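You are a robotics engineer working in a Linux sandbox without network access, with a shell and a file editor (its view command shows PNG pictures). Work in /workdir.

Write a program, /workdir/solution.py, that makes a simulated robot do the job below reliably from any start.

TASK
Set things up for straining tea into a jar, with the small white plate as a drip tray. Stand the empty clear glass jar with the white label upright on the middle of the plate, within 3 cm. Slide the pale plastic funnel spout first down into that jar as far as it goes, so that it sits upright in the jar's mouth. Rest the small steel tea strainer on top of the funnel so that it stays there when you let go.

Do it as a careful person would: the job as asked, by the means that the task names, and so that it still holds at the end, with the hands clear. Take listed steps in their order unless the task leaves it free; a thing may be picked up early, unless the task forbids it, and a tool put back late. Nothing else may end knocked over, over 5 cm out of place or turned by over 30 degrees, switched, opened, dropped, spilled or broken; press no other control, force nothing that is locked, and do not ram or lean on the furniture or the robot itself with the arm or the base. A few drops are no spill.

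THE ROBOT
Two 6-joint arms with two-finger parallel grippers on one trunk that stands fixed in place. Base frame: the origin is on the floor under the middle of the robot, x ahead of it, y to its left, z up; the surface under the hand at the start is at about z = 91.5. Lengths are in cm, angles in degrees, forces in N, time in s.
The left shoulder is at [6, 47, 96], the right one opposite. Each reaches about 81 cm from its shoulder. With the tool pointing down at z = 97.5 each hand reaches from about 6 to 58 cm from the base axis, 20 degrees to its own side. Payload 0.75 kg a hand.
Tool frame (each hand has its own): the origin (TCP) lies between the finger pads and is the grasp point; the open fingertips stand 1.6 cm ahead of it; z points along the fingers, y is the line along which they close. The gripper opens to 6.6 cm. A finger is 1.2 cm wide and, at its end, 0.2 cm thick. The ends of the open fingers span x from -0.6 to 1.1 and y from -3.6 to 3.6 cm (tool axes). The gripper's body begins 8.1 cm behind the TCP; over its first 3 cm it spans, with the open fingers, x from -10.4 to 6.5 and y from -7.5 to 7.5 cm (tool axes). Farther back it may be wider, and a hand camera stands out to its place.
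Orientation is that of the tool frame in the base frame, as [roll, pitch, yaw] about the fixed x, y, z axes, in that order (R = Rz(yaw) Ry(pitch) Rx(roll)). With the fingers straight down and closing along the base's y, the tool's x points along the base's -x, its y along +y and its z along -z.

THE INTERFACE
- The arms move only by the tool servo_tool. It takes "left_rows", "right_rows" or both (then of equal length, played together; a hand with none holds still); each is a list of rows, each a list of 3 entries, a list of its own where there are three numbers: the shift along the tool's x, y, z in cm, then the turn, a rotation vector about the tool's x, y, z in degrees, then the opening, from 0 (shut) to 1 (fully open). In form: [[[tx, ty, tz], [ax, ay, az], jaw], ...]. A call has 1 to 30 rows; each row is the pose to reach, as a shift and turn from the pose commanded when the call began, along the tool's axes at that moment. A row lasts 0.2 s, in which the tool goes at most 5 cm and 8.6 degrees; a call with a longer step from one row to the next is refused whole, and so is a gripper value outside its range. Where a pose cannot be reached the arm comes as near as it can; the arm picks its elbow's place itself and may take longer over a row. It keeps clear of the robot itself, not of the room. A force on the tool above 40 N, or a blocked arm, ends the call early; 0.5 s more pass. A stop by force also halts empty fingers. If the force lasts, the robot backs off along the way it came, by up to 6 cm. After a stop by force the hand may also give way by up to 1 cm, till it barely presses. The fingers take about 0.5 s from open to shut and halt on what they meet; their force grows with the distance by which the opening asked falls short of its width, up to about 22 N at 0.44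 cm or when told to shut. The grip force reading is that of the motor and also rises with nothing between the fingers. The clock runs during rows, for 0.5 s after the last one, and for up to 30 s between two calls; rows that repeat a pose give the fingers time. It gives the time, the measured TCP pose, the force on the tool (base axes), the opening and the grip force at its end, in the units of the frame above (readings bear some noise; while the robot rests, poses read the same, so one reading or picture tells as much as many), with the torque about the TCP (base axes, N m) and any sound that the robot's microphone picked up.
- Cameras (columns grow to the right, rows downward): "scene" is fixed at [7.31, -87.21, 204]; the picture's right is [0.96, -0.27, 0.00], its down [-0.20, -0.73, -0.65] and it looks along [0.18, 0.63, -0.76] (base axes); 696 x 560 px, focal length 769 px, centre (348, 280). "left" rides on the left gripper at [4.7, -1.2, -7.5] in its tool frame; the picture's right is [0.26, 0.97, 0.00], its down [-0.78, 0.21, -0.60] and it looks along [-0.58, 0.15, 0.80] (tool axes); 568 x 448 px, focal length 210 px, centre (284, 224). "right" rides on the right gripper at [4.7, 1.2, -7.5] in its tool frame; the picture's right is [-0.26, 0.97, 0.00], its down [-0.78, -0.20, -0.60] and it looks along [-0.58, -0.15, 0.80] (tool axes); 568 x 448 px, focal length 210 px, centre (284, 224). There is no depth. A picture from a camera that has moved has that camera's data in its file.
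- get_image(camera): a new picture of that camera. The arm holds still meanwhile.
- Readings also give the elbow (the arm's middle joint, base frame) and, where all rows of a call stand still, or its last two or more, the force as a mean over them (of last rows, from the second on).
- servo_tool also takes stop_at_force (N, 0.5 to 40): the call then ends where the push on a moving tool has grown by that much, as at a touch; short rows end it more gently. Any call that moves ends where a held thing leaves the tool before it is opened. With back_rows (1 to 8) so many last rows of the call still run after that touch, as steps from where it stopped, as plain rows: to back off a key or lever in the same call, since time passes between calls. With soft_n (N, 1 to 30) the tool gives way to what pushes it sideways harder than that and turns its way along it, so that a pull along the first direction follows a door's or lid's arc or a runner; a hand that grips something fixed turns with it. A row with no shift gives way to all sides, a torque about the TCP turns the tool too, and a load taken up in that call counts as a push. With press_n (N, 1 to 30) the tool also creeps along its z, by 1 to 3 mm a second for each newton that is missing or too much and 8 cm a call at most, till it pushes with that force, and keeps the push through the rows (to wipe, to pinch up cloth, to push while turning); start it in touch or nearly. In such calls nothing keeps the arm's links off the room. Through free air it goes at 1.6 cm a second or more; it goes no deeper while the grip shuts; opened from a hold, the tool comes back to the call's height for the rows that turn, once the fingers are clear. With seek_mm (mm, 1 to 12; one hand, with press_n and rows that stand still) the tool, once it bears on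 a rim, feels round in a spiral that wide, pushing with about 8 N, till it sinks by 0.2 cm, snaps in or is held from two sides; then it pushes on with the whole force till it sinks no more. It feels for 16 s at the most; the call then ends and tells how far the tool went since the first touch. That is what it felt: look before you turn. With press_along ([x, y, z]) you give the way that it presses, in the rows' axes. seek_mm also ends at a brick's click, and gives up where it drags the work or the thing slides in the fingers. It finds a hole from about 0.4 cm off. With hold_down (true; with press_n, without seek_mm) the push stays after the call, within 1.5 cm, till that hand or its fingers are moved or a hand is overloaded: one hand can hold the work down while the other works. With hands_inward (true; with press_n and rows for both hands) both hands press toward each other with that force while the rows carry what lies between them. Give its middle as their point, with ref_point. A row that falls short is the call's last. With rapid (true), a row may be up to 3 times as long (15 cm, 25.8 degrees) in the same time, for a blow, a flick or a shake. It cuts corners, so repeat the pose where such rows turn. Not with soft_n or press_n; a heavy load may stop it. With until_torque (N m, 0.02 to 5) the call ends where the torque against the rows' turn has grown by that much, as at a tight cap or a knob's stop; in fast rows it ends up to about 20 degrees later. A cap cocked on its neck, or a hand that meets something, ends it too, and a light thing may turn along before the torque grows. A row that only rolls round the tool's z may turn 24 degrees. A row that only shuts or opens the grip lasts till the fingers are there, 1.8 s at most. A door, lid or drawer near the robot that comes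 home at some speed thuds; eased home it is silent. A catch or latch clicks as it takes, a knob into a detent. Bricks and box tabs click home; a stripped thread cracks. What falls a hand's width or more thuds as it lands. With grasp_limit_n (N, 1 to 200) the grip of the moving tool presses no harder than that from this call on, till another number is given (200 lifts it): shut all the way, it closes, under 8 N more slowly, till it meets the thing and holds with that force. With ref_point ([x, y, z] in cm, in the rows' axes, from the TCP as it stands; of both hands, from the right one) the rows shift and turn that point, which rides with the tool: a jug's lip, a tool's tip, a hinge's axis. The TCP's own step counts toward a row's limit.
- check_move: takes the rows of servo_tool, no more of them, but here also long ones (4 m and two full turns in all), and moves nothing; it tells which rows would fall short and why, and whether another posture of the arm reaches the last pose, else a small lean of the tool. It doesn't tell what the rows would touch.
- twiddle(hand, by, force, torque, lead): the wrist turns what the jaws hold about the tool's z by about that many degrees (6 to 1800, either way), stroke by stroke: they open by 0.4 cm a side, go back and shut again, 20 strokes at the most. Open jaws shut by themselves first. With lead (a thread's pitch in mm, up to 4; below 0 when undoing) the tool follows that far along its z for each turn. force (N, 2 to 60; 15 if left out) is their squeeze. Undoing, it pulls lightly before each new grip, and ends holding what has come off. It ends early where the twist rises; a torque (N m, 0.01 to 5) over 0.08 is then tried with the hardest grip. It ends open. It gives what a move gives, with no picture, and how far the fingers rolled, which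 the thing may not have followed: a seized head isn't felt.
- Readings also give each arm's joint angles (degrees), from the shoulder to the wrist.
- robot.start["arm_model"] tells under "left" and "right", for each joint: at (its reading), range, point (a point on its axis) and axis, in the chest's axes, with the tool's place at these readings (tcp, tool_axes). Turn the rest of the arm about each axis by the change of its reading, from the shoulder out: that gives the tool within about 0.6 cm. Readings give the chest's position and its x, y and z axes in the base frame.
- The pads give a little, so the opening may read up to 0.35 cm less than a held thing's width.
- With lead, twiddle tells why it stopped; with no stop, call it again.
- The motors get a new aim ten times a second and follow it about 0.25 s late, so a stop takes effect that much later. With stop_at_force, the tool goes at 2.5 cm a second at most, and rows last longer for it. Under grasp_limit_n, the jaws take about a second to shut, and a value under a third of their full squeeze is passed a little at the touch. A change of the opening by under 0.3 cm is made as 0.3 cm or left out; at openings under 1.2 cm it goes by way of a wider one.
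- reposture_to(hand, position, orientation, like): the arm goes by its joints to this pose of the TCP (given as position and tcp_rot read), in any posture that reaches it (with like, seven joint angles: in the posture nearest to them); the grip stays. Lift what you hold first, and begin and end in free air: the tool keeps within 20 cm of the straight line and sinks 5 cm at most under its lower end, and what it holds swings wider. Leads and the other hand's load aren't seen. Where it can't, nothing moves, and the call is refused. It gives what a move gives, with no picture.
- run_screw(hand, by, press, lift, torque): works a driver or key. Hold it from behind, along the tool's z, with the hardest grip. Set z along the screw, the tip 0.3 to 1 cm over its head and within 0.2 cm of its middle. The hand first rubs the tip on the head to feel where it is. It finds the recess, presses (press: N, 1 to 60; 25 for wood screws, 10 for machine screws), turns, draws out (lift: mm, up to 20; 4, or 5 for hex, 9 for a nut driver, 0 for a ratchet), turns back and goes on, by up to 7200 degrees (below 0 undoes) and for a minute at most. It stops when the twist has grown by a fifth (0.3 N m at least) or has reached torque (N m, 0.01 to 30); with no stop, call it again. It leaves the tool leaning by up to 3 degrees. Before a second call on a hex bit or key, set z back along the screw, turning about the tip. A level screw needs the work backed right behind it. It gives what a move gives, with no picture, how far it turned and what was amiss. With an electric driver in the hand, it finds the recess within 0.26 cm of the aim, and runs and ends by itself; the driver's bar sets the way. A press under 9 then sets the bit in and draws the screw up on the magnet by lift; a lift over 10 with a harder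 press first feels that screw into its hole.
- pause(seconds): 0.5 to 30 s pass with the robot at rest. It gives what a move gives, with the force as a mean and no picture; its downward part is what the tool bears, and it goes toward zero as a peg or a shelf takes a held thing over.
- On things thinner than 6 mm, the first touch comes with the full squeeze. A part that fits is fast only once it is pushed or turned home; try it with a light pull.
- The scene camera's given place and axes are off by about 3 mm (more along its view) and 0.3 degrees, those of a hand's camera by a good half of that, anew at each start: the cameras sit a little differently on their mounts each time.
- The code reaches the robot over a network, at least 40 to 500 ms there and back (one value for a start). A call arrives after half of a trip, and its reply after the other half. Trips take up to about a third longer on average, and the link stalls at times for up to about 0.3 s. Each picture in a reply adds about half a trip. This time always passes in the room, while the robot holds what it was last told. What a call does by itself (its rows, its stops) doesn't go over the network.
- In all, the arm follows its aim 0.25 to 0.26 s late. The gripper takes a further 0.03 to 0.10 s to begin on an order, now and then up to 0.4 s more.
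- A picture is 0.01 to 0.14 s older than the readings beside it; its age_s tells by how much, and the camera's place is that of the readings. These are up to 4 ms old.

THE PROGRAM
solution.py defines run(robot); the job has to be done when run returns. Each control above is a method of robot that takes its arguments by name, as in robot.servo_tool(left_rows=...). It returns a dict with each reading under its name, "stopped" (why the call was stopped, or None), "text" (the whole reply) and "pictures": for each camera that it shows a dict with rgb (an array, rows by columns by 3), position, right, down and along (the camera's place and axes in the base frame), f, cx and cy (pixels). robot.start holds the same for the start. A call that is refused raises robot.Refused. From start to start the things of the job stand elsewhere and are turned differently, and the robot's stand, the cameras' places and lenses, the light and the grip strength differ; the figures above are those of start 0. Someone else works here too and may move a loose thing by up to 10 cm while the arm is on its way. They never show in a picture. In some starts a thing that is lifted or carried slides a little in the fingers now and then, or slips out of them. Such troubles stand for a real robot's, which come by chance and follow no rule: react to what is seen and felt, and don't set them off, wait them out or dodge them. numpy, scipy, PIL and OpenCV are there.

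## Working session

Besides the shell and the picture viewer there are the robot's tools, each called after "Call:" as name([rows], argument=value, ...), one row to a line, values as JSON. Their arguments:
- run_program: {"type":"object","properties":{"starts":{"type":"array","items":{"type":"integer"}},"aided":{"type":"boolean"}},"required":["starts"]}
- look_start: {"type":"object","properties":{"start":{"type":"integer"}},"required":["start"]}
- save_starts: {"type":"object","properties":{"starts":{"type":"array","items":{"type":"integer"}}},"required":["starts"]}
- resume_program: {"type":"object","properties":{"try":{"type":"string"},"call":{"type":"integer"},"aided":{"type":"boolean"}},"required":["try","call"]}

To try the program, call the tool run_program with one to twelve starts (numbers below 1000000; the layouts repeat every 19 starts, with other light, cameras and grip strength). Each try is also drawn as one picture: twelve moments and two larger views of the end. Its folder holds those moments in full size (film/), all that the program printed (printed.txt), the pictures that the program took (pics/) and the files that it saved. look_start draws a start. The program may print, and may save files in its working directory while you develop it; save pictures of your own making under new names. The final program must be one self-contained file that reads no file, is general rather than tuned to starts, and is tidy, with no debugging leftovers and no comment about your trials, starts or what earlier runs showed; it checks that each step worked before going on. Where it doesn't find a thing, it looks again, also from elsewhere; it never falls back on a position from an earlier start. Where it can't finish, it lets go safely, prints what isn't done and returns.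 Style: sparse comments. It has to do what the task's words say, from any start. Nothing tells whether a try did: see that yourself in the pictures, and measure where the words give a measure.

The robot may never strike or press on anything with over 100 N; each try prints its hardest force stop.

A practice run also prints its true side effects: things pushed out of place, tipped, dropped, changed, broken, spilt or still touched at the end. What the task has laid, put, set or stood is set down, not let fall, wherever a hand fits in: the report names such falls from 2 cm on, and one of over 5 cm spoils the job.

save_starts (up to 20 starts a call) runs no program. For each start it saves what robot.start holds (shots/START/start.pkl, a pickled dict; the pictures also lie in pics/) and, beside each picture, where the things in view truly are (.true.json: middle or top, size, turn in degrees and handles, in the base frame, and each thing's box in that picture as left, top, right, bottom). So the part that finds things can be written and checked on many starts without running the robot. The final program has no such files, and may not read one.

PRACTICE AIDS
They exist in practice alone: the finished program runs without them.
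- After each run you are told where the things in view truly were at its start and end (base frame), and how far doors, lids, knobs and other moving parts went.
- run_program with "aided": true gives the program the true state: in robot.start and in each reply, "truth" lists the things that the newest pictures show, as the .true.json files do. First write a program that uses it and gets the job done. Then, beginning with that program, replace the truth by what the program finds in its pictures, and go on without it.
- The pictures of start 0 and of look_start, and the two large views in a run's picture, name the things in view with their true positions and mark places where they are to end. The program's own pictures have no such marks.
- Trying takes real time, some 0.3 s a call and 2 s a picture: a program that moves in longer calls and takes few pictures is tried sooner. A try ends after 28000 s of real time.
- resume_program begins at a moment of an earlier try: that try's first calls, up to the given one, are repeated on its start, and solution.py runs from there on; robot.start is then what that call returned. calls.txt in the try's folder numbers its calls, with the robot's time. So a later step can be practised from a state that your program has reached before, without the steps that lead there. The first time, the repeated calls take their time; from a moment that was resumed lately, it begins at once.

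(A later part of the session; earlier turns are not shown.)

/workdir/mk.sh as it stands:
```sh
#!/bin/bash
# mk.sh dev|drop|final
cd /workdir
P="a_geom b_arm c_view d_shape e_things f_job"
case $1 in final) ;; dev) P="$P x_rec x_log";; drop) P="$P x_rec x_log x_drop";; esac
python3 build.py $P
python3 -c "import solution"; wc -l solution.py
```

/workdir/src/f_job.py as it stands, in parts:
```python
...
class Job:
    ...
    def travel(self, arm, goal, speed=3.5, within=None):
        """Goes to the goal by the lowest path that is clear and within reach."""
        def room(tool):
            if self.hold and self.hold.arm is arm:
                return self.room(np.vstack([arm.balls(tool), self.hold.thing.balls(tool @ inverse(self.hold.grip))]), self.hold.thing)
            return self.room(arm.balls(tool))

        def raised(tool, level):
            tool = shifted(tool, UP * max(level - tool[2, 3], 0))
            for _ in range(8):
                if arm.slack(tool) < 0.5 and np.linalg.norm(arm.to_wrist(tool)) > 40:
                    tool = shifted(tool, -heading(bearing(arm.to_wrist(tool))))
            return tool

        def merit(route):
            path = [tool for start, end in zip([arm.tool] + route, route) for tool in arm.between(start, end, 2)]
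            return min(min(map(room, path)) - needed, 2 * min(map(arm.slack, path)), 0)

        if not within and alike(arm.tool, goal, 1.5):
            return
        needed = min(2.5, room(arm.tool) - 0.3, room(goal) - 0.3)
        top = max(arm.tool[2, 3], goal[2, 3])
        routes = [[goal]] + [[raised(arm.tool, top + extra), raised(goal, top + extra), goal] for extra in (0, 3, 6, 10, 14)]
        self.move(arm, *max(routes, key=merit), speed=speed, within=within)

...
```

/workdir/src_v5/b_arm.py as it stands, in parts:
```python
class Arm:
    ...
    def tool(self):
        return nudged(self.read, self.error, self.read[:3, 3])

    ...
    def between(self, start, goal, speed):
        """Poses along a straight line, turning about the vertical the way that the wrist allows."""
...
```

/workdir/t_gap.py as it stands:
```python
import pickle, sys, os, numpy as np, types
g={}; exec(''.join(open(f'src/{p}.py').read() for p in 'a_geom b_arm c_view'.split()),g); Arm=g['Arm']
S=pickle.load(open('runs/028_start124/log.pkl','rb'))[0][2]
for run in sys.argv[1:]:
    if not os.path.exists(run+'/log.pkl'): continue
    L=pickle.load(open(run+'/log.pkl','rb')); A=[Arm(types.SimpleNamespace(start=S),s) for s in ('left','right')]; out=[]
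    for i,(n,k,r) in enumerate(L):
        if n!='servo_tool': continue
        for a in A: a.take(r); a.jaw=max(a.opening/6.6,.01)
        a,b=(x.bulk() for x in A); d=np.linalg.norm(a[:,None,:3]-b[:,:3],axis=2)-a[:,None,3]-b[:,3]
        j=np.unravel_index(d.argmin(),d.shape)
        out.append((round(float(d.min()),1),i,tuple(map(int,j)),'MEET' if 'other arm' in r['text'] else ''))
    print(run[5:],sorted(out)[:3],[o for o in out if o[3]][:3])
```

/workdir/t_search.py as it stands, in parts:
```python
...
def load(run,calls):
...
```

Call:
run_program(starts=[2302,2705,3206,3507,4308,4709], aided=true)

```text
start 2302: the program ran to its end; ended at 363 s after 145 calls; force stops 0; side effects: none; picture: runs/032_start2302/film.png
truly, at the start (base frame, cm): glass jar middle [47.9, 24.2, 96.7], turned -84.0 degrees; side plate middle [41.0, 5.0, 92.0], turned -90.0 degrees; funnel middle [46.0, -13.0, 99.0], turned -90.0 degrees; glass jar top [47.9, 24.2, 91.4], turned -84.0 degrees; tea strainer middle [36.8, 26.1, 93.4], turned 92.0 degrees; front right ring knob middle [31.4, -47.4, 81.2], turned to 0.0 degrees (shut 0.0, open 180.0); front left ring knob middle [31.4, -40.2, 81.2], turned to 0.0 degrees (shut 0.0, open 180.0); rear left ring knob middle [31.4, -54.6, 81.2], turned to 0.0 degrees (shut 0.0, open 180.0); rear right ring knob middle [31.4, -61.8, 81.2], turned to 0.0 degrees (shut 0.0, open 180.0); scouring sponge middle [53.0, 36.0, 92.4]; blender plug middle [56.2, 10.7, 92.7], turned -58.0 degrees; oven heat knob middle [31.4, -69.0, 81.2], turned to 0.0 degrees (shut 0.0, open 220.0); tomato middle [60.4, 32.4, 95.4], turned 110.0 degrees; apricot middle [59.3, 36.6, 94.9], turned -90.0 degrees; cooling rack middle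 [67.8, -59.7, 95.7], turned -90.0 degrees; tomato middle [70.7, 19.0, 112.0], turned 61.0 degrees
truly, at the end (base frame, cm): glass jar middle [40.7, 5.2, 97.3], turned -86.0 degrees; side plate middle [41.0, 5.0, 92.0], turned -90.0 degrees; funnel middle [41.3, 5.3, 99.6], turned -113.0 degrees; glass jar top [40.7, 5.2, 92.0], turned -86.0 degrees; tea strainer middle [37.5, 7.8, 106.2], turned -38.0 degrees; rear right ring knob middle [31.4, -61.8, 81.2], turned to 0.0 degrees (shut 0.0, open 180.0); rear left ring knob middle [31.4, -54.6, 81.2], turned to 0.0 degrees (shut 0.0, open 180.0); oven heat knob middle [31.4, -69.0, 81.2], turned to 0.0 degrees (shut 0.0, open 220.0); front right ring knob middle [31.4, -47.4, 81.2], turned to 0.0 degrees (shut 0.0, open 180.0); oven lamp knob middle [31.4, -76.2, 81.2], turned to 0.0 degrees (shut 0.0, open 60.0); front left ring knob middle [31.4, -40.2, 81.2], turned to 0.0 degrees (shut 0.0, open 180.0)
truly, parts that move: front right ring knob turns from 0 (shut) to 180 (open) degrees: 0 at the start, 0 to 0 on the way, 0 at the end; front left ring knob turns from 0 (shut) to 180 (open) degrees: 0 at the start, 0 to 0 on the way, 0 at the end; rear left ring knob turns from 0 (shut) to 180 (open) degrees: 0 at the start, 0 to 0 on the way, 0 at the end; rear right ring knob turns from 0 (shut) to 180 (open) degrees: 0 at the start, 0 to 0 on the way, 0 at the end; oven heat knob turns from 0 (shut) to 220 (open) degrees: 0 at the start, 0 to 0 on the way, 0 at the end; oven lamp knob turns from 0 (shut) to 60 (open) degrees: 0 at the start, 0 to 0 on the way, 0 at the end; utensil drawer slides from 0 (shut) to 370 (open) mm: 0 at the start, 0 to 0 on the way, 0 at the end; blender button slides from 0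 (shut) to 2 (open) mm: -0 at the start, -0 to -0 on the way, -0 at the end
Trying again: the jar slipped.
tilts [0, 0, 6, 11]

start 2705: the program ran to its end; ended at 268 s after 117 calls; force stops 0; side effects: none; picture: runs/032_start2705/film.png
truly, at the start (base frame, cm): glass jar middle [46.8, 22.7, 96.7], turned 43.0 degrees; side plate middle [41.0, 5.0, 92.0], turned -90.0 degrees; funnel middle [46.0, -13.0, 99.0], turned -90.0 degrees; glass jar top [46.8, 22.7, 91.4], turned 43.0 degrees; tea strainer middle [36.0, 27.0, 93.4], turned -90.0 degrees; front right ring knob middle [31.4, -47.4, 81.2], turned to 0.0 degrees (shut 0.0, open 180.0); front left ring knob middle [31.4, -40.2, 81.2], turned to 0.0 degrees (shut 0.0, open 180.0); rear left ring knob middle [31.4, -54.6, 81.2], turned to 0.0 degrees (shut 0.0, open 180.0); blender plug middle [56.2, 10.7, 92.7], turned -58.0 degrees; rear right ring knob middle [31.4, -61.8, 81.2], turned to 0.0 degrees (shut 0.0, open 180.0); scouring sponge middle [53.0, 36.0, 92.4]; oven heat knob middle [31.4, -69.0, 81.2], turned to 0.0 degrees (shut 0.0, open 220.0); tomato middle [60.4, 32.4, 95.4], turned 110.0 degrees; tomato middle [70.7, 19.0, 112.0], turned 61.0 degrees; tomato middle [71.0, 25.2, 112.2], turned 9.0 degrees; tumbler middle [46.0, -13.0, 95.6], turned -90.0 degrees
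truly, at the end (base frame, cm): glass jar middle [41.3, 6.7, 97.3], turned 41.0 degrees; side plate middle [41.0, 5.0, 92.0], turned -90.0 degrees; funnel middle [41.3, 6.6, 99.6], turned -98.0 degrees; glass jar top [41.3, 6.7, 92.0], turned 41.0 degrees; tea strainer middle [39.8, 10.7, 106.4], turned -69.0 degrees; rear right ring knob middle [31.4, -61.8, 81.2], turned to 0.0 degrees (shut 0.0, open 180.0); rear left ring knob middle [31.4, -54.6, 81.2], turned to 0.0 degrees (shut 0.0, open 180.0); oven heat knob middle [31.4, -69.0, 81.2], turned to 0.0 degrees (shut 0.0, open 220.0); front right ring knob middle [31.4, -47.4, 81.2], turned to 0.0 degrees (shut 0.0, open 180.0); oven lamp knob middle [31.4, -76.2, 81.2], turned to 0.0 degrees (shut 0.0, open 60.0); front left ring knob middle [31.4, -40.2, 81.2], turned to 0.0 degrees (shut 0.0, open 180.0); teapot lid middle [57.8, 76.6, 92.5], turned -80.0 degrees
truly, parts that move: front right ring knob turns from 0 (shut) to 180 (open) degrees: 0 at the start, 0 to 0 on the way, 0 at the end; front left ring knob turns from 0 (shut) to 180 (open) degrees: 0 at the start, 0 to 0 on the way, 0 at the end; rear left ring knob turns from 0 (shut) to 180 (open) degrees: 0 at the start, 0 to 0 on the way, 0 at the end; rear right ring knob turns from 0 (shut) to 180 (open) degrees: 0 at the start, 0 to 0 on the way, 0 at the end; oven heat knob turns from 0 (shut) to 220 (open) degrees: 0 at the start, 0 to 0 on the way, 0 at the end; oven lamp knob turns from 0 (shut) to 60 (open) degrees: 0 at the start, 0 to 0 on the way, 0 at the end; utensil drawer slides from 0 (shut) to 370 (open) mm: 0 at the start, 0 to 0 on the way, 0 at the end; blender button slides from 0 (shut) to 2 (open) mm: -0 at the start,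 -0 to -0 on the way, -0 at the end
Trying again: the jar slipped.
tilts [0, 0, 2, 12]

start 3206: the program ran to its end; ended at 390 s after 152 calls; force stops 0; side effects: funnel tipped; funnel was dropped, not set down; picture: runs/032_start3206/film.png
truly, at the start (base frame, cm): glass jar middle [42.2, 13.0, 96.7], turned 22.0 degrees; side plate middle [34.3, -5.8, 92.0], turned 2.0 degrees; funnel middle [41.0, -23.0, 99.0], turned -90.0 degrees; glass jar top [42.2, 13.0, 91.4], turned 22.0 degrees; tea strainer middle [31.0, 17.0, 93.4], turned -90.0 degrees; tumbler middle [41.0, -23.0, 95.6], turned -90.0 degrees; salt lid middle [57.8, -16.2, 104.8], turned -142.0 degrees; scouring sponge middle [48.0, 26.0, 92.4]; tomato middle [57.0, 30.8, 95.5], turned 160.0 degrees; blender plug middle [51.2, 0.7, 92.7], turned -58.0 degrees; salt canister middle [57.8, -16.2, 98.1], turned -142.0 degrees; apricot middle [54.3, 26.6, 94.9], turned -90.0 degrees; teapot lid middle [52.8, 66.6, 92.5], turned -80.0 degrees; tomato middle [55.4, 22.4, 95.4], turned 110.0 degrees; glass teapot middle [65.5, 57.8, 96.9], turned -84.0 degrees; cutlery drawer middle [46.1, 40.2, 77.5], slid to 0.0 (shut 0.0, open 37.0)
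truly, at the end (base frame, cm): glass jar middle [34.4, -5.7, 97.3], turned 23.0 degrees; side plate middle [34.3, -5.8, 92.0], turned 2.0 degrees; funnel middle [46.1, -20.2, 93.6], turned 82.0 degrees; glass jar top [34.4, -5.7, 92.0], turned 23.0 degrees; tea strainer middle [31.0, 17.0, 93.4], turned -90.0 degrees; rear left ring knob middle [26.4, -64.6, 81.2], turned to 0.0 degrees (shut 0.0, open 180.0); front right ring knob middle [26.4, -57.4, 81.2], turned to 0.0 degrees (shut 0.0, open 180.0); rear right ring knob middle [26.4, -71.8, 81.2], turned to 0.0 degrees (shut 0.0, open 180.0); front left ring knob middle [26.4, -50.2, 81.2], turned to 0.0 degrees (shut 0.0, open 180.0); oven heat knob middle [26.4, -79.0, 81.2], turned to 0.0 degrees (shut 0.0, open 220.0); oven lamp knob middle [26.4, -86.2, 81.2], turned to 0.0 degrees (shut 0.0, open 60.0); teapot lid middle [52.8, 66.6, 92.5], turned -80.0 degrees
truly, parts that move: cutlery drawer slides from 0 (shut) to 370 (open) mm: 0 at the start, 0 to 0 on the way, 0 at the end; front right ring knob turns from 0 (shut) to 180 (open) degrees: 0 at the start, 0 to 0 on the way, 0 at the end; rear left ring knob turns from 0 (shut) to 180 (open) degrees: 0 at the start, 0 to 0 on the way, 0 at the end; front left ring knob turns from 0 (shut) to 180 (open) degrees: 0 at the start, 0 to 0 on the way, 0 at the end; rear right ring knob turns from 0 (shut) to 180 (open) degrees: 0 at the start, 0 to 0 on the way, 0 at the end; oven heat knob turns from 0 (shut) to 220 (open) degrees: 0 at the start, 0 to 0 on the way, 0 at the end; utensil drawer slides from 0 (shut) to 370 (open) mm: 0 at the start, 0 to 0 on the way, 0 at the end; blender button slides from 0 (shut) to 2 (open) mm: -0 at the start, -0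 to -0 on the way, -0 at the end
Trying again: the funnel slipped.
Trying again: the funnel is out of reach.
Trying again: the funnel is out of reach.
Trying again: the funnel is out of reach.
Trying again: the funnel is out of reach.
Trying again: the funnel is out of reach.
Trying again: the funnel is out of reach.
Stopping: the funnel is out of reach.
Not done: the funnel does not sit upright in the jar.
Not done: the strainer does not rest on the upright funnel.
tilts [0, 0, 72, 0]

start 3507: the program ran to its end; ended at 730 s after 294 calls; force stops 0; side effects: none; picture: runs/032_start3507/film.png
truly, at the start (base frame, cm): glass jar middle [42.7, 31.5, 96.7], turned 3.0 degrees; side plate middle [39.5, 9.2, 92.0], turned -177.0 degrees; funnel middle [46.0, -8.0, 99.0], turned -90.0 degrees; glass jar top [42.7, 31.5, 91.4], turned 3.0 degrees; tea strainer middle [33.8, 31.0, 93.4], turned -89.0 degrees; rear left ring knob middle [31.4, -49.6, 81.2], turned to 0.0 degrees (shut 0.0, open 180.0); front right ring knob middle [31.4, -42.4, 81.2], turned to 0.0 degrees (shut 0.0, open 180.0); rear right ring knob middle [31.4, -56.8, 81.2], turned to 0.0 degrees (shut 0.0, open 180.0); front left ring knob middle [31.4, -35.2, 81.2], turned to 0.0 degrees (shut 0.0, open 180.0); oven heat knob middle [31.4, -64.0, 81.2], turned to 0.0 degrees (shut 0.0, open 220.0); blender plug middle [56.2, 15.7, 92.7], turned -58.0 degrees; scouring sponge middle [53.0, 41.0, 92.4]; cooling rack middle [67.8, -54.7, 95.7], turned -90.0 degrees; oven lamp knob middle [31.4, -71.2, 81.2], turned to 0.0 degrees (shut 0.0, open 60.0); rye loaf middle [70.0, -54.6, 103.0]; tomato middle [60.4, 37.4, 95.4], turned 110.0 degrees
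truly, at the end (base frame, cm): glass jar middle [39.8, 9.4, 97.3], turned 7.0 degrees; side plate middle [39.5, 9.2, 92.0], turned -177.0 degrees; funnel middle [39.9, 9.8, 99.6], turned 98.0 degrees; glass jar top [39.8, 9.4, 92.0], turned 7.0 degrees; tea strainer middle [38.1, 13.7, 106.8], turned -70.0 degrees; rear right ring knob middle [31.4, -56.8, 81.2], turned to 0.0 degrees (shut 0.0, open 180.0); oven heat knob middle [31.4, -64.0, 81.2], turned to 0.0 degrees (shut 0.0, open 220.0); rear left ring knob middle [31.4, -49.6, 81.2], turned to 0.0 degrees (shut 0.0, open 180.0); oven lamp knob middle [31.4, -71.2, 81.2], turned to 0.0 degrees (shut 0.0, open 60.0); front right ring knob middle [31.4, -42.4, 81.2], turned to 0.0 degrees (shut 0.0, open 180.0); front left ring knob middle [31.4, -35.2, 81.2], turned to 0.0 degrees (shut 0.0, open 180.0); scouring sponge middle [53.0, 41.0, 92.4]
truly, parts that move: rear left ring knob turns from 0 (shut) to 180 (open) degrees: 0 at the start, 0 to 0 on the way, 0 at the end; front right ring knob turns from 0 (shut) to 180 (open) degrees: 0 at the start, 0 to 0 on the way, 0 at the end; rear right ring knob turns from 0 (shut) to 180 (open) degrees: 0 at the start, 0 to 0 on the way, 0 at the end; front left ring knob turns from 0 (shut) to 180 (open) degrees: 0 at the start, 0 to 0 on the way, 0 at the end; oven heat knob turns from 0 (shut) to 220 (open) degrees: 0 at the start, 0 to 0 on the way, 0 at the end; oven lamp knob turns from 0 (shut) to 60 (open) degrees: 0 at the start, 0 to 0 on the way, 0 at the end; utensil drawer slides from 0 (shut) to 370 (open) mm: 0 at the start, 0 to 0 on the way, 0 at the end; blender button slides from 0 (shut) to 2 (open) mm: -0 at the start, -0 to -0 on the way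, -0 at the end
Trying again: the funnel slipped.
Trying again: the funnel is not where it was.
Trying again: the right arm fell short.
Trying again: the funnel needs a new grip.
Trying again: the funnel is not where it was.
Trying again: the right arm fell short.
Trying again: the right arm fell short.
Trying again: the right arm fell short.
Trying again: the right arm fell short.
tilts [0, 0, 3, 17]

start 4308: the program ran to its end; ended at 329 s after 146 calls; force stops 0; side effects: none; picture: runs/032_start4308/film.png
truly, at the start (base frame, cm): glass jar middle [42.2, 13.0, 96.7], turned 22.0 degrees; side plate middle [34.3, -5.8, 92.0], turned 2.0 degrees; funnel middle [41.0, -23.0, 99.0], turned -90.0 degrees; glass jar top [42.2, 13.0, 91.4], turned 22.0 degrees; tea strainer middle [31.0, 17.0, 93.4], turned -90.0 degrees; tumbler middle [41.0, -23.0, 95.6], turned -90.0 degrees; scouring sponge middle [48.0, 26.0, 92.4]; tomato middle [57.0, 30.8, 95.5], turned 160.0 degrees; apricot middle [54.3, 26.6, 94.9], turned -90.0 degrees; teapot lid middle [52.8, 66.6, 92.5], turned -80.0 degrees; tomato middle [55.4, 22.4, 95.4], turned 110.0 degrees; cutlery drawer middle [46.1, 40.2, 77.5], slid to 0.0 (shut 0.0, open 37.0); glass teapot middle [65.5, 57.8, 96.9], turned -84.0 degrees; salt lid middle [57.8, -16.2, 104.8], turned -142.0 degrees; cooling rack middle [62.8, -69.7, 95.7], turned -90.0 degrees; rye loaf middle [65.0, -69.6, 103.0]
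truly, at the end (base frame, cm): glass jar middle [33.6, -4.4, 97.3], turned -20.0 degrees; side plate middle [34.3, -5.8, 92.0], turned 2.0 degrees; funnel middle [33.6, -4.1, 99.6], turned -92.0 degrees; glass jar top [33.6, -4.4, 92.0], turned -20.0 degrees; tea strainer middle [30.6, -1.5, 106.7], turned -50.0 degrees; rear left ring knob middle [26.4, -64.6, 81.2], turned to 0.0 degrees (shut 0.0, open 180.0); front right ring knob middle [26.4, -57.4, 81.2], turned to 0.0 degrees (shut 0.0, open 180.0); rear right ring knob middle [26.4, -71.8, 81.2], turned to 0.0 degrees (shut 0.0, open 180.0); front left ring knob middle [26.4, -50.2, 81.2], turned to 0.0 degrees (shut 0.0, open 180.0); oven heat knob middle [26.4, -79.0, 81.2], turned to 0.0 degrees (shut 0.0, open 220.0); oven lamp knob middle [26.4, -86.2, 81.2], turned to 0.0 degrees (shut 0.0, open 60.0); teapot lid middle [52.8, 66.6, 92.5], turned -80.0 degrees
truly, parts that move: cutlery drawer slides from 0 (shut) to 370 (open) mm: 0 at the start, 0 to 0 on the way, 0 at the end; front left ring knob turns from 0 (shut) to 180 (open) degrees: 0 at the start, 0 to 0 on the way, 0 at the end; front right ring knob turns from 0 (shut) to 180 (open) degrees: 0 at the start, 0 to 0 on the way, 0 at the end; utensil drawer slides from 0 (shut) to 370 (open) mm: 0 at the start, 0 to 0 on the way, 0 at the end; blender button slides from 0 (shut) to 2 (open) mm: -0 at the start, -0 to -0 on the way, -0 at the end; rear left ring knob turns from 0 (shut) to 180 (open) degrees: 0 at the start, 0 to 0 on the way, 0 at the end; rear right ring knob turns from 0 (shut) to 180 (open) degrees: 0 at the start, 0 to 0 on the way, 0 at the end; oven heat knob turns from 0 (shut) to 220 (open) degrees: 0 at the start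, 0 to 0 on the way, 0 at the end
Trying again: the jar slipped.
Trying again: the strainer slipped.
tilts [0, 0, 3, 17]

start 4709: the program ran to its end; ended at 640 s after 252 calls; force stops 0; side effects: tea strainer on the floor; tea strainer was dropped, not set down; picture: runs/032_start4709/film.png
truly, at the start (base frame, cm): glass jar middle [41.4, 21.4, 96.7], turned 15.0 degrees; side plate middle [36.0, 5.0, 92.0], turned -90.0 degrees; funnel middle [41.0, -13.0, 99.0], turned -90.0 degrees; glass jar top [41.4, 21.4, 91.4], turned 15.0 degrees; tea strainer middle [29.2, 28.3, 93.4], turned 100.0 degrees; front right ring knob middle [26.4, -47.4, 81.2], turned to 0.0 degrees (shut 0.0, open 180.0); blender plug middle [51.2, 10.7, 92.7], turned -58.0 degrees; front left ring knob middle [26.4, -40.2, 81.2], turned to 0.0 degrees (shut 0.0, open 180.0); rear left ring knob middle [26.4, -54.6, 81.2], turned to 0.0 degrees (shut 0.0, open 180.0); scouring sponge middle [48.0, 36.0, 92.4]; tomato middle [65.7, 19.0, 112.0], turned 61.0 degrees; tomato middle [55.4, 32.4, 95.4], turned 110.0 degrees; tomato middle [66.0, 25.2, 112.2], turned 9.0 degrees; lime middle [59.6, 26.2, 96.0], turned -89.0 degrees; cooling rack middle [62.8, -59.7, 95.7], turned -90.0 degrees; apricot middle [54.3, 36.6, 94.9], turned -90.0 degrees
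truly, at the end (base frame, cm): glass jar middle [36.2, 5.0, 97.3], turned 20.0 degrees; side plate middle [36.0, 5.0, 92.0], turned -90.0 degrees; funnel middle [36.3, 5.0, 99.6], turned -105.0 degrees; glass jar top [36.2, 5.0, 92.0], turned 20.0 degrees; rear right ring knob middle [26.4, -61.8, 81.2], turned to 0.0 degrees (shut 0.0, open 180.0); rear left ring knob middle [26.4, -54.6, 81.2], turned to 0.0 degrees (shut 0.0, open 180.0); oven heat knob middle [26.4, -69.0, 81.2], turned to 0.0 degrees (shut 0.0, open 220.0); front right ring knob middle [26.4, -47.4, 81.2], turned to 0.0 degrees (shut 0.0, open 180.0); oven lamp knob middle [26.4, -76.2, 81.2], turned to 0.0 degrees (shut 0.0, open 60.0); front left ring knob middle [26.4, -40.2, 81.2], turned to 0.0 degrees (shut 0.0, open 180.0); teapot lid middle [52.8, 76.6, 92.5], turned -80.0 degrees; scouring sponge middle [48.0, 36.0, 92.4]
truly, parts that move: front right ring knob turns from 0 (shut) to 180 (open) degrees: 0 at the start, 0 to 0 on the way, 0 at the end; front left ring knob turns from 0 (shut) to 180 (open) degrees: 0 at the start, 0 to 0 on the way, 0 at the end; rear left ring knob turns from 0 (shut) to 180 (open) degrees: 0 at the start, 0 to 0 on the way, 0 at the end; cutlery drawer slides from 0 (shut) to 370 (open) mm: 0 at the start, 0 to 0 on the way, 0 at the end; utensil drawer slides from 0 (shut) to 370 (open) mm: 0 at the start, 0 to 0 on the way, -0 at the end; blender button slides from 0 (shut) to 2 (open) mm: -0 at the start, -0 to -0 on the way, -0 at the end; rear right ring knob turns from 0 (shut) to 180 (open) degrees: 0 at the start, 0 to 0 on the way, 0 at the end; oven heat knob turns from 0 (shut) to 220 (open) degrees: 0 at the start, 0 to 0 on the way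, 0 at the end
Trying again: the strainer slipped.
Trying again: the strainer is out of reach.
Trying again: the strainer is out of reach.
Trying again: the strainer is out of reach.
Trying again: the strainer is out of reach.
Trying again: the strainer is out of reach.
Trying again: the strainer is out of reach.
Stopping: the strainer is out of reach.
Not done: the strainer does not rest on the upright funnel.
tilts [0, 0, 1, 3]
```

```bash
cd /workdir; awk '/DROP/{f=1} f' runs/032_start3507/log.txt | grep -v "^  pic\|plate \[\|jar \[" | cut -c1-185 | grep "MISHAP\|PLAN\|GRIP\|slack -\|DROP\|in_hand\|search" | head -75
```

```text
DROP funnel 5 [ 36.89   1.77 117.5 ]
!! MISHAP in move the funnel slipped
GRIP 69 right 0.5 3.31 0.0
  search True [1.16, 0.32, 0.28, 0.27, 0.26, 0.14] [0.42 0.45 0.29] funnel [37.13 -5.84 95.68] yaw -18 up [-23. -51.] ask 77 | d [-0.    0.86  0.1 ] yaw -34.0 tilt 76 5s
  search True [1.56, 1.56, 1.56, 1.56, 1.55, 1.54] [0.59 0.64 0.33] funnel [37.25 -5.9  95.76] yaw -17 up [-23. -51.] ask 76 | d [0.04 0.82 0.07] yaw -34.0 tilt 76 5s
PLAN funnel right [ 0.79  4.48 -0.45] z [ 0.82  0.46 -0.33] 3.2 1s
  search False [0.51, 0.49, 0.48, 0.47, 0.33, 0.31] [0.   0.51] funnel [37.25 -5.9  95.76] yaw -17 up [-23. -51.] ask 76 | d [0.04 0.82 0.07] yaw -34.0 tilt 76 3s
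  search True [0.7, 0.69, 0.69, 0.54, 0.53, 0.52] [0.38 0.31] funnel [36.83 -5.68 95.99] yaw -20 up [-26. -49.] ask 74 | d [-0.04  0.82  0.13] yaw -34.0 tilt 76 3s
!! MISHAP in confirm the funnel is not where it was
GRIP 93 right 0.5 3.31 0.0
  search True [1.58, 1.58, 1.57, 1.56, 1.56, 1.55] [0.63 0.6  0.35] funnel [37.16 -5.86 95.81] yaw -18 up [-23. -50.] ask 76 | d [0.03 0.81 0.12] yaw -34.0 tilt 76 8s
PLAN funnel right [ 2.28  3.94 -0.45] z [ 0.73  0.44 -0.52] 3.4 2s
  search True [0.65, 0.64, 0.64, 0.62, 0.42, 0.38] [0.31 0.34] funnel [37.07 -5.84 95.9 ] yaw -18 up [-24. -50.] ask 74 | d [0.02 0.76 0.07] yaw -34.0 tilt 76 5s
  search True [0.67, 0.67, 0.66, 0.44, 0.4, 0.39] [0.35 0.32] funnel [37.21 -5.84 96.07] yaw -17 up [-23. -49.] ask 73 | d [0.09 0.72 0.03] yaw -34.0 tilt 76 5s
GRIP 114 right 0 0.57 24.0
  in_hand True 0.32 [0.32] 0.18 funnel [ 37.67  -5.79 105.92] yaw -17 up [-24. -49.] ask 72 | d [0.66 0.64 0.63] yaw -34.0 tilt 74
!! MISHAP in move the right arm fell short
GRIP 122 right 0.5 3.25 0.1
  search True [1.59, 1.59, 1.59, 1.59, 1.58, 0.47] [0.61 0.61 0.37] funnel [37.3  -5.8  95.75] yaw -18 up [-23. -51.] ask 76 | d [0.03 0.79 0.08] yaw -34.0 tilt 76 6s
  search True [1.56, 1.56, 1.55, 1.55, 1.54, 1.54] [0.58 0.61 0.37] funnel [37.32 -5.81 95.72] yaw -18 up [-23. -51.] ask 76 | d [0.02 0.81 0.08] yaw -34.0 tilt 76 6s
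PLAN funnel right [-2.28  3.94 -0.45] z [ 0.23  0.61 -0.76] 3.0 1s
  search True [0.75, 0.71, 0.65, 0.44, 0.42, 0.39] [0.39 0.37] funnel [37.25 -5.84 95.6 ] yaw -18 up [-24. -50.] ask 76 | d [ 0.06  0.72 -0.05] yaw -34.0 tilt 76 4s
  search True [0.79, 0.78, 0.78, 0.51, 0.47, 0.46] [0.4  0.39] funnel [37.27 -5.84 95.64] yaw -18 up [-23. -51.] ask 76 | d [-0.01  0.75 -0.05] yaw -34.0 tilt 76 3s
GRIP 148 right 0 0.55 24.3
  in_hand True 0.02 [0.02] 0.46 funnel [ 36.44  -5.18 103.61] yaw 7 up [  5. -41.] ask 46 | d [-2.03  1.69 -0.7 ] yaw -68.0 tilt 47
  in_hand True 0.43 [0.43] 0.44 funnel [ 36.4   -5.08 106.21] yaw 13 up [  7. -36.] ask 40 | d [-2.29  1.12 -1.7 ] yaw -68.0 tilt 47
!! MISHAP in put the funnel needs a new grip
!! MISHAP in move the funnel slipped
GRIP 155 right 0.5 3.31 0.0
  search True [1.68, 1.67, 1.66, 1.66, 0.14, 0.1] [0.75 0.52 0.41] funnel [31.74 -5.37 95.82] yaw -28 up [-32. -46.] ask 77 | d [0.01 0.78 0.19] yaw -35.0 tilt 77 6s
  search True [1.78, 1.77, 1.77, 1.76, 1.76, 0.12] [0.77 0.6  0.42] funnel [31.73 -5.4  95.85] yaw -28 up [-32. -46.] ask 77 | d [-0.01  0.75  0.22] yaw -35.0 tilt 77 5s
PLAN funnel left [ 0.79  4.48 -0.45] z [ 0.98  0.11 -0.16] 3.4 1s
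  search True [0.58, 0.38, 0.14, 0.14, 0.13, 0.1] [0.07 0.51] funnel [31.47 -5.43 95.22] yaw -30 up [-32. -46.] ask 81 | d [-0.18  0.76  0.01] yaw -35.0 tilt 77 4s
!! MISHAP in confirm the funnel is not where it was
  search True [1.75, 1.74, 1.74, 1.73, 0.04, 0.03] [0.76 0.57 0.42] funnel [31.74 -5.37 95.81] yaw -28 up [-32. -46.] ask 77 | d [0.02 0.77 0.17] yaw -35.0 tilt 77 7s
PLAN funnel right [ 3.49  2.92 -0.45] z [-0.03  0.97 -0.25] 3.4 2s
  search True [0.95, 0.9, 0.83, 0.81, 0.43, 0.4] [0.42 0.53] funnel [31.69 -5.41 95.78] yaw -29 up [-32. -46.] ask 78 | d [-0.05  0.77  0.24] yaw -35.0 tilt 77 4s
  search True [0.89, 0.88, 0.87, 0.78, 0.4, 0.39] [0.39 0.5 ] funnel [31.69 -5.5  95.82] yaw -28 up [-31. -46.] ask 77 | d [-0.07  0.67  0.18] yaw -35.0 tilt 77 3s
GRIP 198 right 0 0.68 24.2
  in_hand True 0.33 [0.33] 0.26 funnel [ 31.55  -5.   105.9 ] yaw -40 up [-39. -39.] ask 76 | d [2.41 0.78 1.09] yaw -33.0 tilt 66
!! MISHAP in move the right arm fell short
GRIP 206 right 0.5 3.29 0.1
  search True [1.67, 1.66, 1.65, 1.65, 1.65, 0.59] [0.73 0.5  0.43] funnel [30.91 -5.94 95.83] yaw -16 up [-20. -52.] ask 78 | d [0.07 0.79 0.26] yaw -21.0 tilt 78 6s
  search True [1.61, 1.61, 1.61, 1.6, 1.6, 0.57] [0.69 0.5  0.42] funnel [30.87 -5.94 95.89] yaw -16 up [-20. -52.] ask 78 | d [0.04 0.78 0.32] yaw -21.0 tilt 78 7s
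PLAN funnel right [-4.28  1.56 -0.45] z [ 0.56  0.54 -0.63] 3.1 2s
  search True [0.95, 0.92, 0.91, 0.91, 0.28, 0.28] [0.48 0.46] funnel [30.65 -6.08 95.71] yaw -16 up [-20. -52.] ask 79 | d [-0.17  0.64  0.16] yaw -21.0 tilt 78 4s
  search True [0.99, 0.98, 0.98, 0.98, 0.96, 0.27] [0.5  0.49] funnel [30.65 -6.07 95.64] yaw -15 up [-20. -53.] ask 79 | d [-0.19  0.67  0.12] yaw -21.0 tilt 78 4s
GRIP 231 right 0 0.47 24.0
  in_hand True 0.33 [0.33] 0.41 funnel [ 30.23  -6.65 104.71] yaw -22 up [-24. -51.] ask 81 | d [-0.32  0.74 -0.01] yaw -27.0 tilt 80
  in_hand True 0.33 [0.33] 0.32 funnel [ 30.23  -6.57 105.7 ] yaw -22 up [-24. -51.] ask 81 | d [-0.33  0.82  0.05] yaw -27.0 tilt 80
  in_hand True 0.34 [0.34] 0.33 funnel [ 38.2    7.49 118.48] yaw 119 up [-5. -8.] ask 10 | d [0.34 0.18 0.17] yaw 99.0 tilt 12
  in_hand True 1.78 [0.28 0.73 0.76] 1.77 funnel [ 38.02   7.73 118.16] yaw 120 up [ -4. -11.] ask 12 | d [ 0.12  0.69 -0.1 ] yaw 99.0 tilt 12
  in_hand True 0.34 [0.34] 0.34 funnel [ 39.99  10.01 109.02] yaw 116 up [-2.  1.] ask 2 | d [0.38 0.24 0.22] yaw 97.0 tilt 1
  in_hand True 1.83 [0.28 0.83 0.72] 1.83 funnel [ 39.84  10.15 108.74] yaw 118 up [-0. -2.] ask 2 | d [ 0.05  0.63 -0.06] yaw 97.0 tilt 1
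GRIP 249 right 0.5 3.31 0.0
!! MISHAP in move the right arm fell short
!! MISHAP in move the right arm fell short
!! MISHAP in move the right arm fell short
  search True [0.84, 0.84, 0.84, 0.25, 0.23, 0.23] [0.45 0.4 ] strainer [33.91 27.11 94.67] yaw -91 up [ 0. 15.] ask 1 | d [ 0.18  0.8  -0.09] yaw -89.0 tilt 0 2s
PLAN strainer left [-8.   0.   0.6] z [-0.   -0.19 -0.98] 5.6 0s
  search True [0.61, 0.61, 0.61, 0.22, 0.13, 0.09] [0.51 0.1 ] strainer [33.98 27.07 94.56] yaw -89 up [ 0. 15.] ask 1 | d [ 0.09  0.75 -0.2 ] yaw -89.0 tilt 0 2s
  search True [0.57, 0.55, 0.16, 0.14, 0.11, 0.11] [0.5  0.08] strainer [34.   27.16 94.68] yaw -89 up [ 0. 15.] ask 1 | d [ 0.12  0.85 -0.06] yaw -89.0 tilt 0 2s
GRIP 270 left 0 1.69 23.7
  in_hand True 0.34 [0.34] 0.35 strainer [34.21 27.08 98.39] yaw -90 up [ 3. 15.] ask 3 | d [ 0.18  0.78 -0.04] yaw -89.0 tilt 1
  in_hand True 0.36 [0.36] 0.37 strainer [ 41.12   9.63 111.2 ] yaw -88 up [-0.  6.] ask 9 | d [ 0.31  0.67 -0.08] yaw -86.0 tilt 11
  in_hand True 0.46 [0.33 0.05 0.08] 0.47 strainer [ 41.06   9.65 111.19] yaw -87 up [-1.  5.] ask 10 | d [0.24 0.7  0.08] yaw -86.0 tilt 11
  in_hand True 0.33 [0.33] 0.34 strainer [ 40.31  10.07 107.46] yaw -70 up [ 1. -7.] ask 21 | d [ 0.05  0.94 -0.35] yaw -68.0 tilt 23
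  in_hand True 0.59 [0.32 0.21 0.06] 0.59 strainer [ 40.42  10.04 107.35] yaw -69 up [ 1. -9.] ask 23 | d [ 0.07  0.85 -0.3 ] yaw -68.0 tilt 23
GRIP 286 left 0.7 4.6 0.1
```

```bash
cd /workdir && awk '/DROP/{f=1} f' runs/032_start3206/log.txt | grep "DROP\|funnel \[" | cut -c1-185 | head -4;  grep -B6 -A3 "DROP" runs/032_start4709/log.txt | cut -c1-185
```

```text
DROP funnel 2 [ 35.21 -19.64 117.81]
  search True [1.61, 1.6, 1.59, 1.59, 0.41, -0.03] [0.61 0.48 0.53] funnel [ 52.29 -21.84  95.19] yaw 32 up [ 52. -18.] ask 75 | d [-0.02  0.54 -0.14] yaw 82.0 tilt 72 5s
  search True [1.5, 1.5, 1.49, 1.49, 1.48, 0.43] [0.32 0.65 0.52] funnel [ 51.87 -21.86  95.43] yaw 39 up [ 53. -17.] ask 78 | d [-0.57  0.38  0.45] yaw 82.0 tilt 72 5s
  search True [1.5, 1.48, 1.47, 1.47, 1.47, 1.46] [0.34 0.63 0.53] funnel [ 51.93 -21.84  95.41] yaw 36 up [ 53. -17.] ask 78 | d [-0.49  0.42  0.35] yaw 82.0 tilt 72 5s
go 91 left t207.1 n1 [30.01 24.15 92.85] err [-0.03  0.07 -0.15] slack 5.8 F [-2.  2.  2.] o 4.65  
GRIP 92 left 0 1.71 32.8
go 93 left t210.3 n1 [30.01 24.03 96.93] err [ 0.04 -0.14  0.09] slack 6.1 F [  0.   1. -10.] o 1.71  
  pic 94 left 8 [ 0.92 -2.46 -0.34  0.01 -0.91 -0.68]
  in_hand True 0.35 [0.35] 0.35 strainer [28.74 31.86 98.39] yaw 100 up [  5. -15.] ask 3 | d [ 0.17 -0.95 -0.5 ] yaw 100.0 tilt 1
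go 95 right t217.4 n1 [ 29.98  -6.37 120.37] err [ 0.11 -0.14 -0.65] slack 4.8 F [ -8. -14. -14.] o 6.6  
DROP strainer 7 [ 28.75   8.6  111.39]
go 99 left t229.2 n3 [ 28.73   8.49 111.51] err [0.15 3.83 0.08] slack 2.0 F [ -9.  15. -12.] o 0.0  
!! MISHAP in move the strainer slipped
GRIP 100 left 0.7 4.68 0.0
```

```bash
cd /workdir && python3 - <<'E'
import pickle,glob
for run in sorted(glob.glob('runs/032*')):
    L=pickle.load(open(run+'/log.pkl','rb'))
    for i,(n,k,r) in enumerate(L):
        if 'out of reach' in r.get('text',''):
            print(run[-4:],i,[ (a,len(b)) for a,b in k.items() if isinstance(b,list)],[x[:200] for x in r['text'].split('\n') if 'out of reach' in x], r['left_position'], r['right_position'], r['right_joint angles'])
E
python3 t_gap.py runs/032*; grep -n -B3 "fell short" runs/032_start3507/log.txt | cut -c1-170
```

```text
3507 118 [('right_rows', 30)] ['right hand out of reach, approached as far as the arm can: row 17 (row 17: the arm is stretched; short by 0.4 cm and 5.0 degrees)'] [29.08, 19.83, 115.96] [36.55, -1.88, 111.62] [71.1, 47.6, 0.0, 15.2, -49.4, 109.4, -48.1]
3507 202 [('right_rows', 30)] ['right hand out of reach, approached as far as the arm can: row 19 (row 19: the arm is stretched; short by 0.3 cm and 3.0 degrees)'] [29.16, 19.92, 115.74] [34.73, -4.12, 110.17] [37.2, 53.8, 0.0, 18.7, 72.9, 118.5, 62.9]
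3507 251 [('right_rows', 30)] ['right hand out of reach, approached as far as the arm can: row 5 (row 5: the arm is stretched; short by 0.2 cm and 4.0 degrees)'] [29.23, 19.84, 115.99] [39.73, 3.27, 112.2] [61.0, 43.6, 0.0, 15.6, -14.9, 91.1, -123.4]
3507 252 [('right_rows', 30)] ['right hand out of reach, approached as far as the arm can: row 6 (row 6: the arm is stretched; short by 0.1 cm and 4.0 degrees)'] [29.24, 19.84, 115.98] [37.04, -0.35, 114.49] [61.7, 38.8, 0.0, 17.4, -15.3, 100.8, -112.6]
3507 253 [('right_rows', 30)] ['right hand out of reach, approached as far as the arm can: row 5 (row 5: the arm is stretched; short by 0.3 cm and 5.0 degrees)'] [29.24, 19.83, 115.97] [35.52, -2.01, 114.49] [61.2, 39.5, 0.0, 14.1, -12.9, 108.6, -101.9]
032_start2302 [(4.2, 103, (3, 12), ''), (4.7, 102, (5, 12), ''), (5.9, 97, (5, 12), '')] []
032_start2705 [(4.5, 74, (5, 12), ''), (4.5, 75, (5, 12), ''), (5.7, 70, (5, 12), '')] []
032_start3206 [(7.7, 36, (12, 12), ''), (8.5, 38, (12, 12), ''), (8.7, 37, (12, 12), '')] []
032_start3507 [(0.9, 45, (12, 12), ''), (3.1, 118, (1, 12), ''), (4.4, 43, (12, 3), '')] []
032_start4308 [(3.5, 72, (5, 12), ''), (3.7, 65, (3, 12), ''), (4.1, 70, (3, 12), '')] []
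032_start4709 [(4.3, 42, (12, 1), ''), (4.5, 43, (12, 1), ''), (4.7, 147, (10, 0), '')] []
137-  in_hand True 0.32 [0.32] 0.18 funnel [ 37.67  -5.79 105.92] yaw -17 up [-24. -49.] ask 72 | d [0.66 0.64 0.63] yaw -34.0 tilt 74
138-go 117 left t283.8 n1 [ 30.1   20.61 114.65] err [-0.04  0.27 -0.21] slack 9.6 F [-7. 10. -9.] o 6.55  
139-go 118 right t288.2 n1 [ 37.62  -2.19 111.94] err [ 3.28 -8.49 -5.47] slack 2.1 F [-0.  1.  2.] o 0.55  
140:!! MISHAP in move the right arm fell short
--
234-  in_hand True 0.33 [0.33] 0.26 funnel [ 31.55  -5.   105.9 ] yaw -40 up [-39. -39.] ask 76 | d [2.41 0.78 1.09] yaw -33.0 tilt 66
235-go 201 left t502.2 n1 [ 30.14  20.64 114.48] err [-0.    0.3  -0.37] slack 9.6 F [-7.  6. -7.] o 6.55  
236-go 202 right t507.0 n1 [ 35.36  -3.72 111.1 ] err [-5.02 -7.22 -6.14] slack 4.5 F [-15. -12.  -4.] o 0.57  
237:!! MISHAP in move the right arm fell short
--
290-GRIP 249 right 0.5 3.31 0.0
291-go 250 right t628.7 n1 [ 41.5    4.06 110.71] err [ 0.19 -0.02 -0.45] slack 1.8 F [14. 25. 11.] o 3.31  
292-go 251 right t630.5 n1 [ 40.25   3.13 112.03] err [ 7.82  5.42 -2.82] slack 8.6 F [ -6. -12.  -6.] o 6.59  
293:!! MISHAP in move the right arm fell short
294-go 252 right t632.5 n3 [ 37.56  -0.49 114.32] err [ 5.13  1.8  -0.53] slack 8.6 F [ -7. -14.  -9.] o 6.59  
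295:!! MISHAP in move the right arm fell short
296-go 253 right t634.4 n3 [ 36.04  -2.15 114.32] err [ 3.61  0.14 -0.53] slack 8.6 F [-5. -7. -3.] o 6.59  
297:!! MISHAP in move the right arm fell short
```

```bash
cd /workdir && for d in runs/0{1[1-9],2[0-9],3[0-9]}_start*; do n=${d##*start}; if [ -f $d/printed.txt ]; then s=$(grep -h "Trying\|Stopping" $d/printed.txt | sed 's/Trying again: //' | sort | uniq -c | tr -s ' ' | tr '\n' ';' | cut -c1-200); [ -n "$s" ] && echo "${d#runs/} $s"; fi; done; ls -d runs/0{1[2-9],2[0-9],3[0-9]}_start* | wc -l
```

```text
011_start1  1 stopped in row 1 (left hand): the held thing left the tool; the commanded pose is now the measured one.;
012_start10  1 the funnel is out of reach.; 1 the strainer is not where it was.; 6 the strainer is out of reach.;
012_start2  1 the jar is not where it was.;
013_start3  1 Stopping: row 1 steps farther than a row can; nothing moved.; 1 the fingers met the jar too soon.;
013_start9  1 the jar is not where it was.;
014_start10  1 the fingers met the jar too soon.; 1 the jar is not where it was.; 1 the jar needs a new grip.;
015_start16  1 Stopping: the strainer is nowhere to be seen.;
015_start17  1 the jar is not where it was.; 1 the jar slipped.; 2 the strainer is nowhere to be seen.; 1 the strainer slipped.;
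015_start18  1 the jar is not where it was.;
015_start20  1 the funnel is not where it was.;
017_start1001  1 Stopping: the jar is out of reach.; 3 the jar is out of reach.; 1 the right arm fell short.;
017_start2400  1 the jar slipped.;
017_start2601  1 the jar slipped.;
017_start3303  2 the funnel needs a new grip.; 1 the funnel slipped.;
017_start3604  1 Stopping: the jar is out of reach.; 1 the funnel is not where it was.; 1 the funnel slipped.; 1 the jar is not where it was.; 3 the jar is out of reach.; 1 the right arm fell short.;
017_start4605  1 Stopping: the funnel is out of reach.; 3 the funnel is out of reach.; 1 the jar slipped.; 1 the strainer slipped.;
018_start28  1 Stopping: the funnel is out of reach.; 3 the funnel is out of reach.; 1 the jar is not where it was.; 1 the strainer slipped.;
018_start30  1 the jar is not where it was.; 1 the jar slipped.;
018_start31  1 the strainer is not where it was.;
018_start32  1 the strainer is not where it was.;
018_start3604  1 the funnel slipped.; 1 the strainer is not where it was.;
018_start4605  1 stopped in row 2 (left hand): the force on the tool passed its limit at 40 N (the readings are from after the stop).; 1 the strainer slipped.;
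022_start36  1 the jar is not where it was.;
022_start37  1 the strainer is not where it was.;
023_start114  1 the strainer is not where it was.;
023_start115  1 the jar slipped.;
023_start119  3 the jar slipped.;
024_start115  1 the fingers missed the strainer.; 1 the strainer is not where it was.; 1 the strainer needs a new grip.; 1 the strainer slipped.;
026_start124  1 the fingers missed the strainer.; 2 the jar is not where it was.; 2 the jar slipped.; 1 the strainer is not where it was.; 6 the strainer is out of reach.; 10 the strainer needs a new grip.;
029_start124  1 Stopping: the strainer is out of reach.; 1 stopped in row 2 (right hand): the arm was blocked.; 6 the strainer is out of reach.; 2 the strainer needs a new grip.;
030_start124  1 Stopping: the left arm fell short.; 6 the left arm fell short.; 1 the strainer needs a new grip.;
031_start124  1 the strainer needs a new grip.;
032_start2302  1 the jar slipped.;
032_start2705  1 the jar slipped.;
032_start3206  1 Stopping: the funnel is out of reach.; 6 the funnel is out of reach.; 1 the funnel slipped.;
032_start3507  2 the funnel is not where it was.; 1 the funnel needs a new grip.; 1 the funnel slipped.; 5 the right arm fell short.;
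032_start4308  1 the jar slipped.; 1 the strainer slipped.;
032_start4709  1 Stopping: the strainer is out of reach.; 6 the strainer is out of reach.; 1 the strainer slipped.;
93
```

```bash
cd /workdir && cat > t_slip.py <<'E'
import pickle,glob,numpy as np,os
np.set_printoptions(precision=1,suppress=True)
for run in sorted(glob.glob('runs/0*_start*')):
    if not os.path.exists(run+'/log.pkl'): continue
    L=pickle.load(open(run+'/log.pkl','rb')); held={}
    for i,(n,k,r) in enumerate(L):
        if n!='servo_tool': continue
        s='left' if 'left_rows' in k else 'right'; rows=k[s+'_rows']; p=np.array(r[s+'_position'])
        if rows[-1][2]>0: held.pop(s,None); continue
        if s not in held: held[s]=dict(t=r['time'],p=p,last=p,d=0,o=r[s+'_opening'],mv=0,n=0,lt=r['time']); continue
        h=held[s]; h['d']+=np.linalg.norm(p-h['last']); h['last']=p; h['n']+=1
        if r['stopped'] and 'left the tool' in r['stopped'] or (r[s+'_opening']<0.1 and h['o']>0.1 and not h.get('gone')):
            h['gone']=1
            print(run[5:],i,s,'w',h['o'],'dt %.1f'%(r['time']-h['t']),'call',h['n'],'rows',len(rows),'path %.1f'%h['d'],'shift',p-h['p'],(r['stopped'] or '')[:22])
E
python3 t_slip.py
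```

```text
004_start2 85 left w 1.56 dt 13.5 call 5 rows 9 path 47.4 shift [ 11.9 -20.9   6.7] 
005_start2 18 left w 0.42 dt 6.0 call 2 rows 11 path 15.8 shift [ -4.5 -11.1   4.5] stopped in row 7 (left
008_start2 17 left w 0.47 dt 5.9 call 2 rows 11 path 18.4 shift [ -5.  -13.4   4.2] stopped in row 8 (left
015_start17 43 left w 0.53 dt 3.6 call 2 rows 3 path 3.9 shift [ 0.2 -0.1  3.9] stopped in row 3 (left
015_start17 122 left w 1.68 dt 2.6 call 1 rows 5 path 3.6 shift [0.  0.  3.6] stopped in row 5 (left
017_start4605 36 left w 0.43 dt 11.3 call 2 rows 16 path 10.3 shift [-2.3 -6.9  3.7] stopped in row 6 (left
024_start115 94 left w 1.46 dt 11.5 call 2 rows 30 path 16.0 shift [-0.1  0.  16. ] stopped in row 11 (lef
032_start3507 154 right w 0.55 dt 9.9 call 4 rows 4 path 16.0 shift [ 0.1  0.  10.3] stopped in row 4 (righ
032_start4308 37 left w 0.4 dt 12.5 call 2 rows 17 path 19.7 shift [ -5.9 -13.8   5.3] stopped in row 12 (lef
```

```bash
cd /workdir && python3 - <<'E'
p='src/f_job.py'; s=open(p).read()
def sub(a,b):
    global s
    assert s.count(a)==1,(s.count(a),a); s=s.replace(a,b)
sub('''        top = max(arm.tool[2, 3], goal[2, 3])
        routes = [[goal]] + [[raised(arm.tool, top + extra), raised(goal, top + extra), goal] for extra in (0, 3, 6, 10, 14)]
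''','''        top, line = max(arm.tool[2, 3], goal[2, 3]), arm.between(arm.tool, goal, 2)
        corners = arm.tool, line[len(line) // 3], line[2 * len(line) // 3], goal
        routes = [[goal]] + [[raised(tool, top + extra) for tool in corners] + [goal] for extra in (0, 3, 6, 10, 14)]
''')
open(p,'w').write(s)
E
./mk.sh dev
```

```text
1277 solution.py
```

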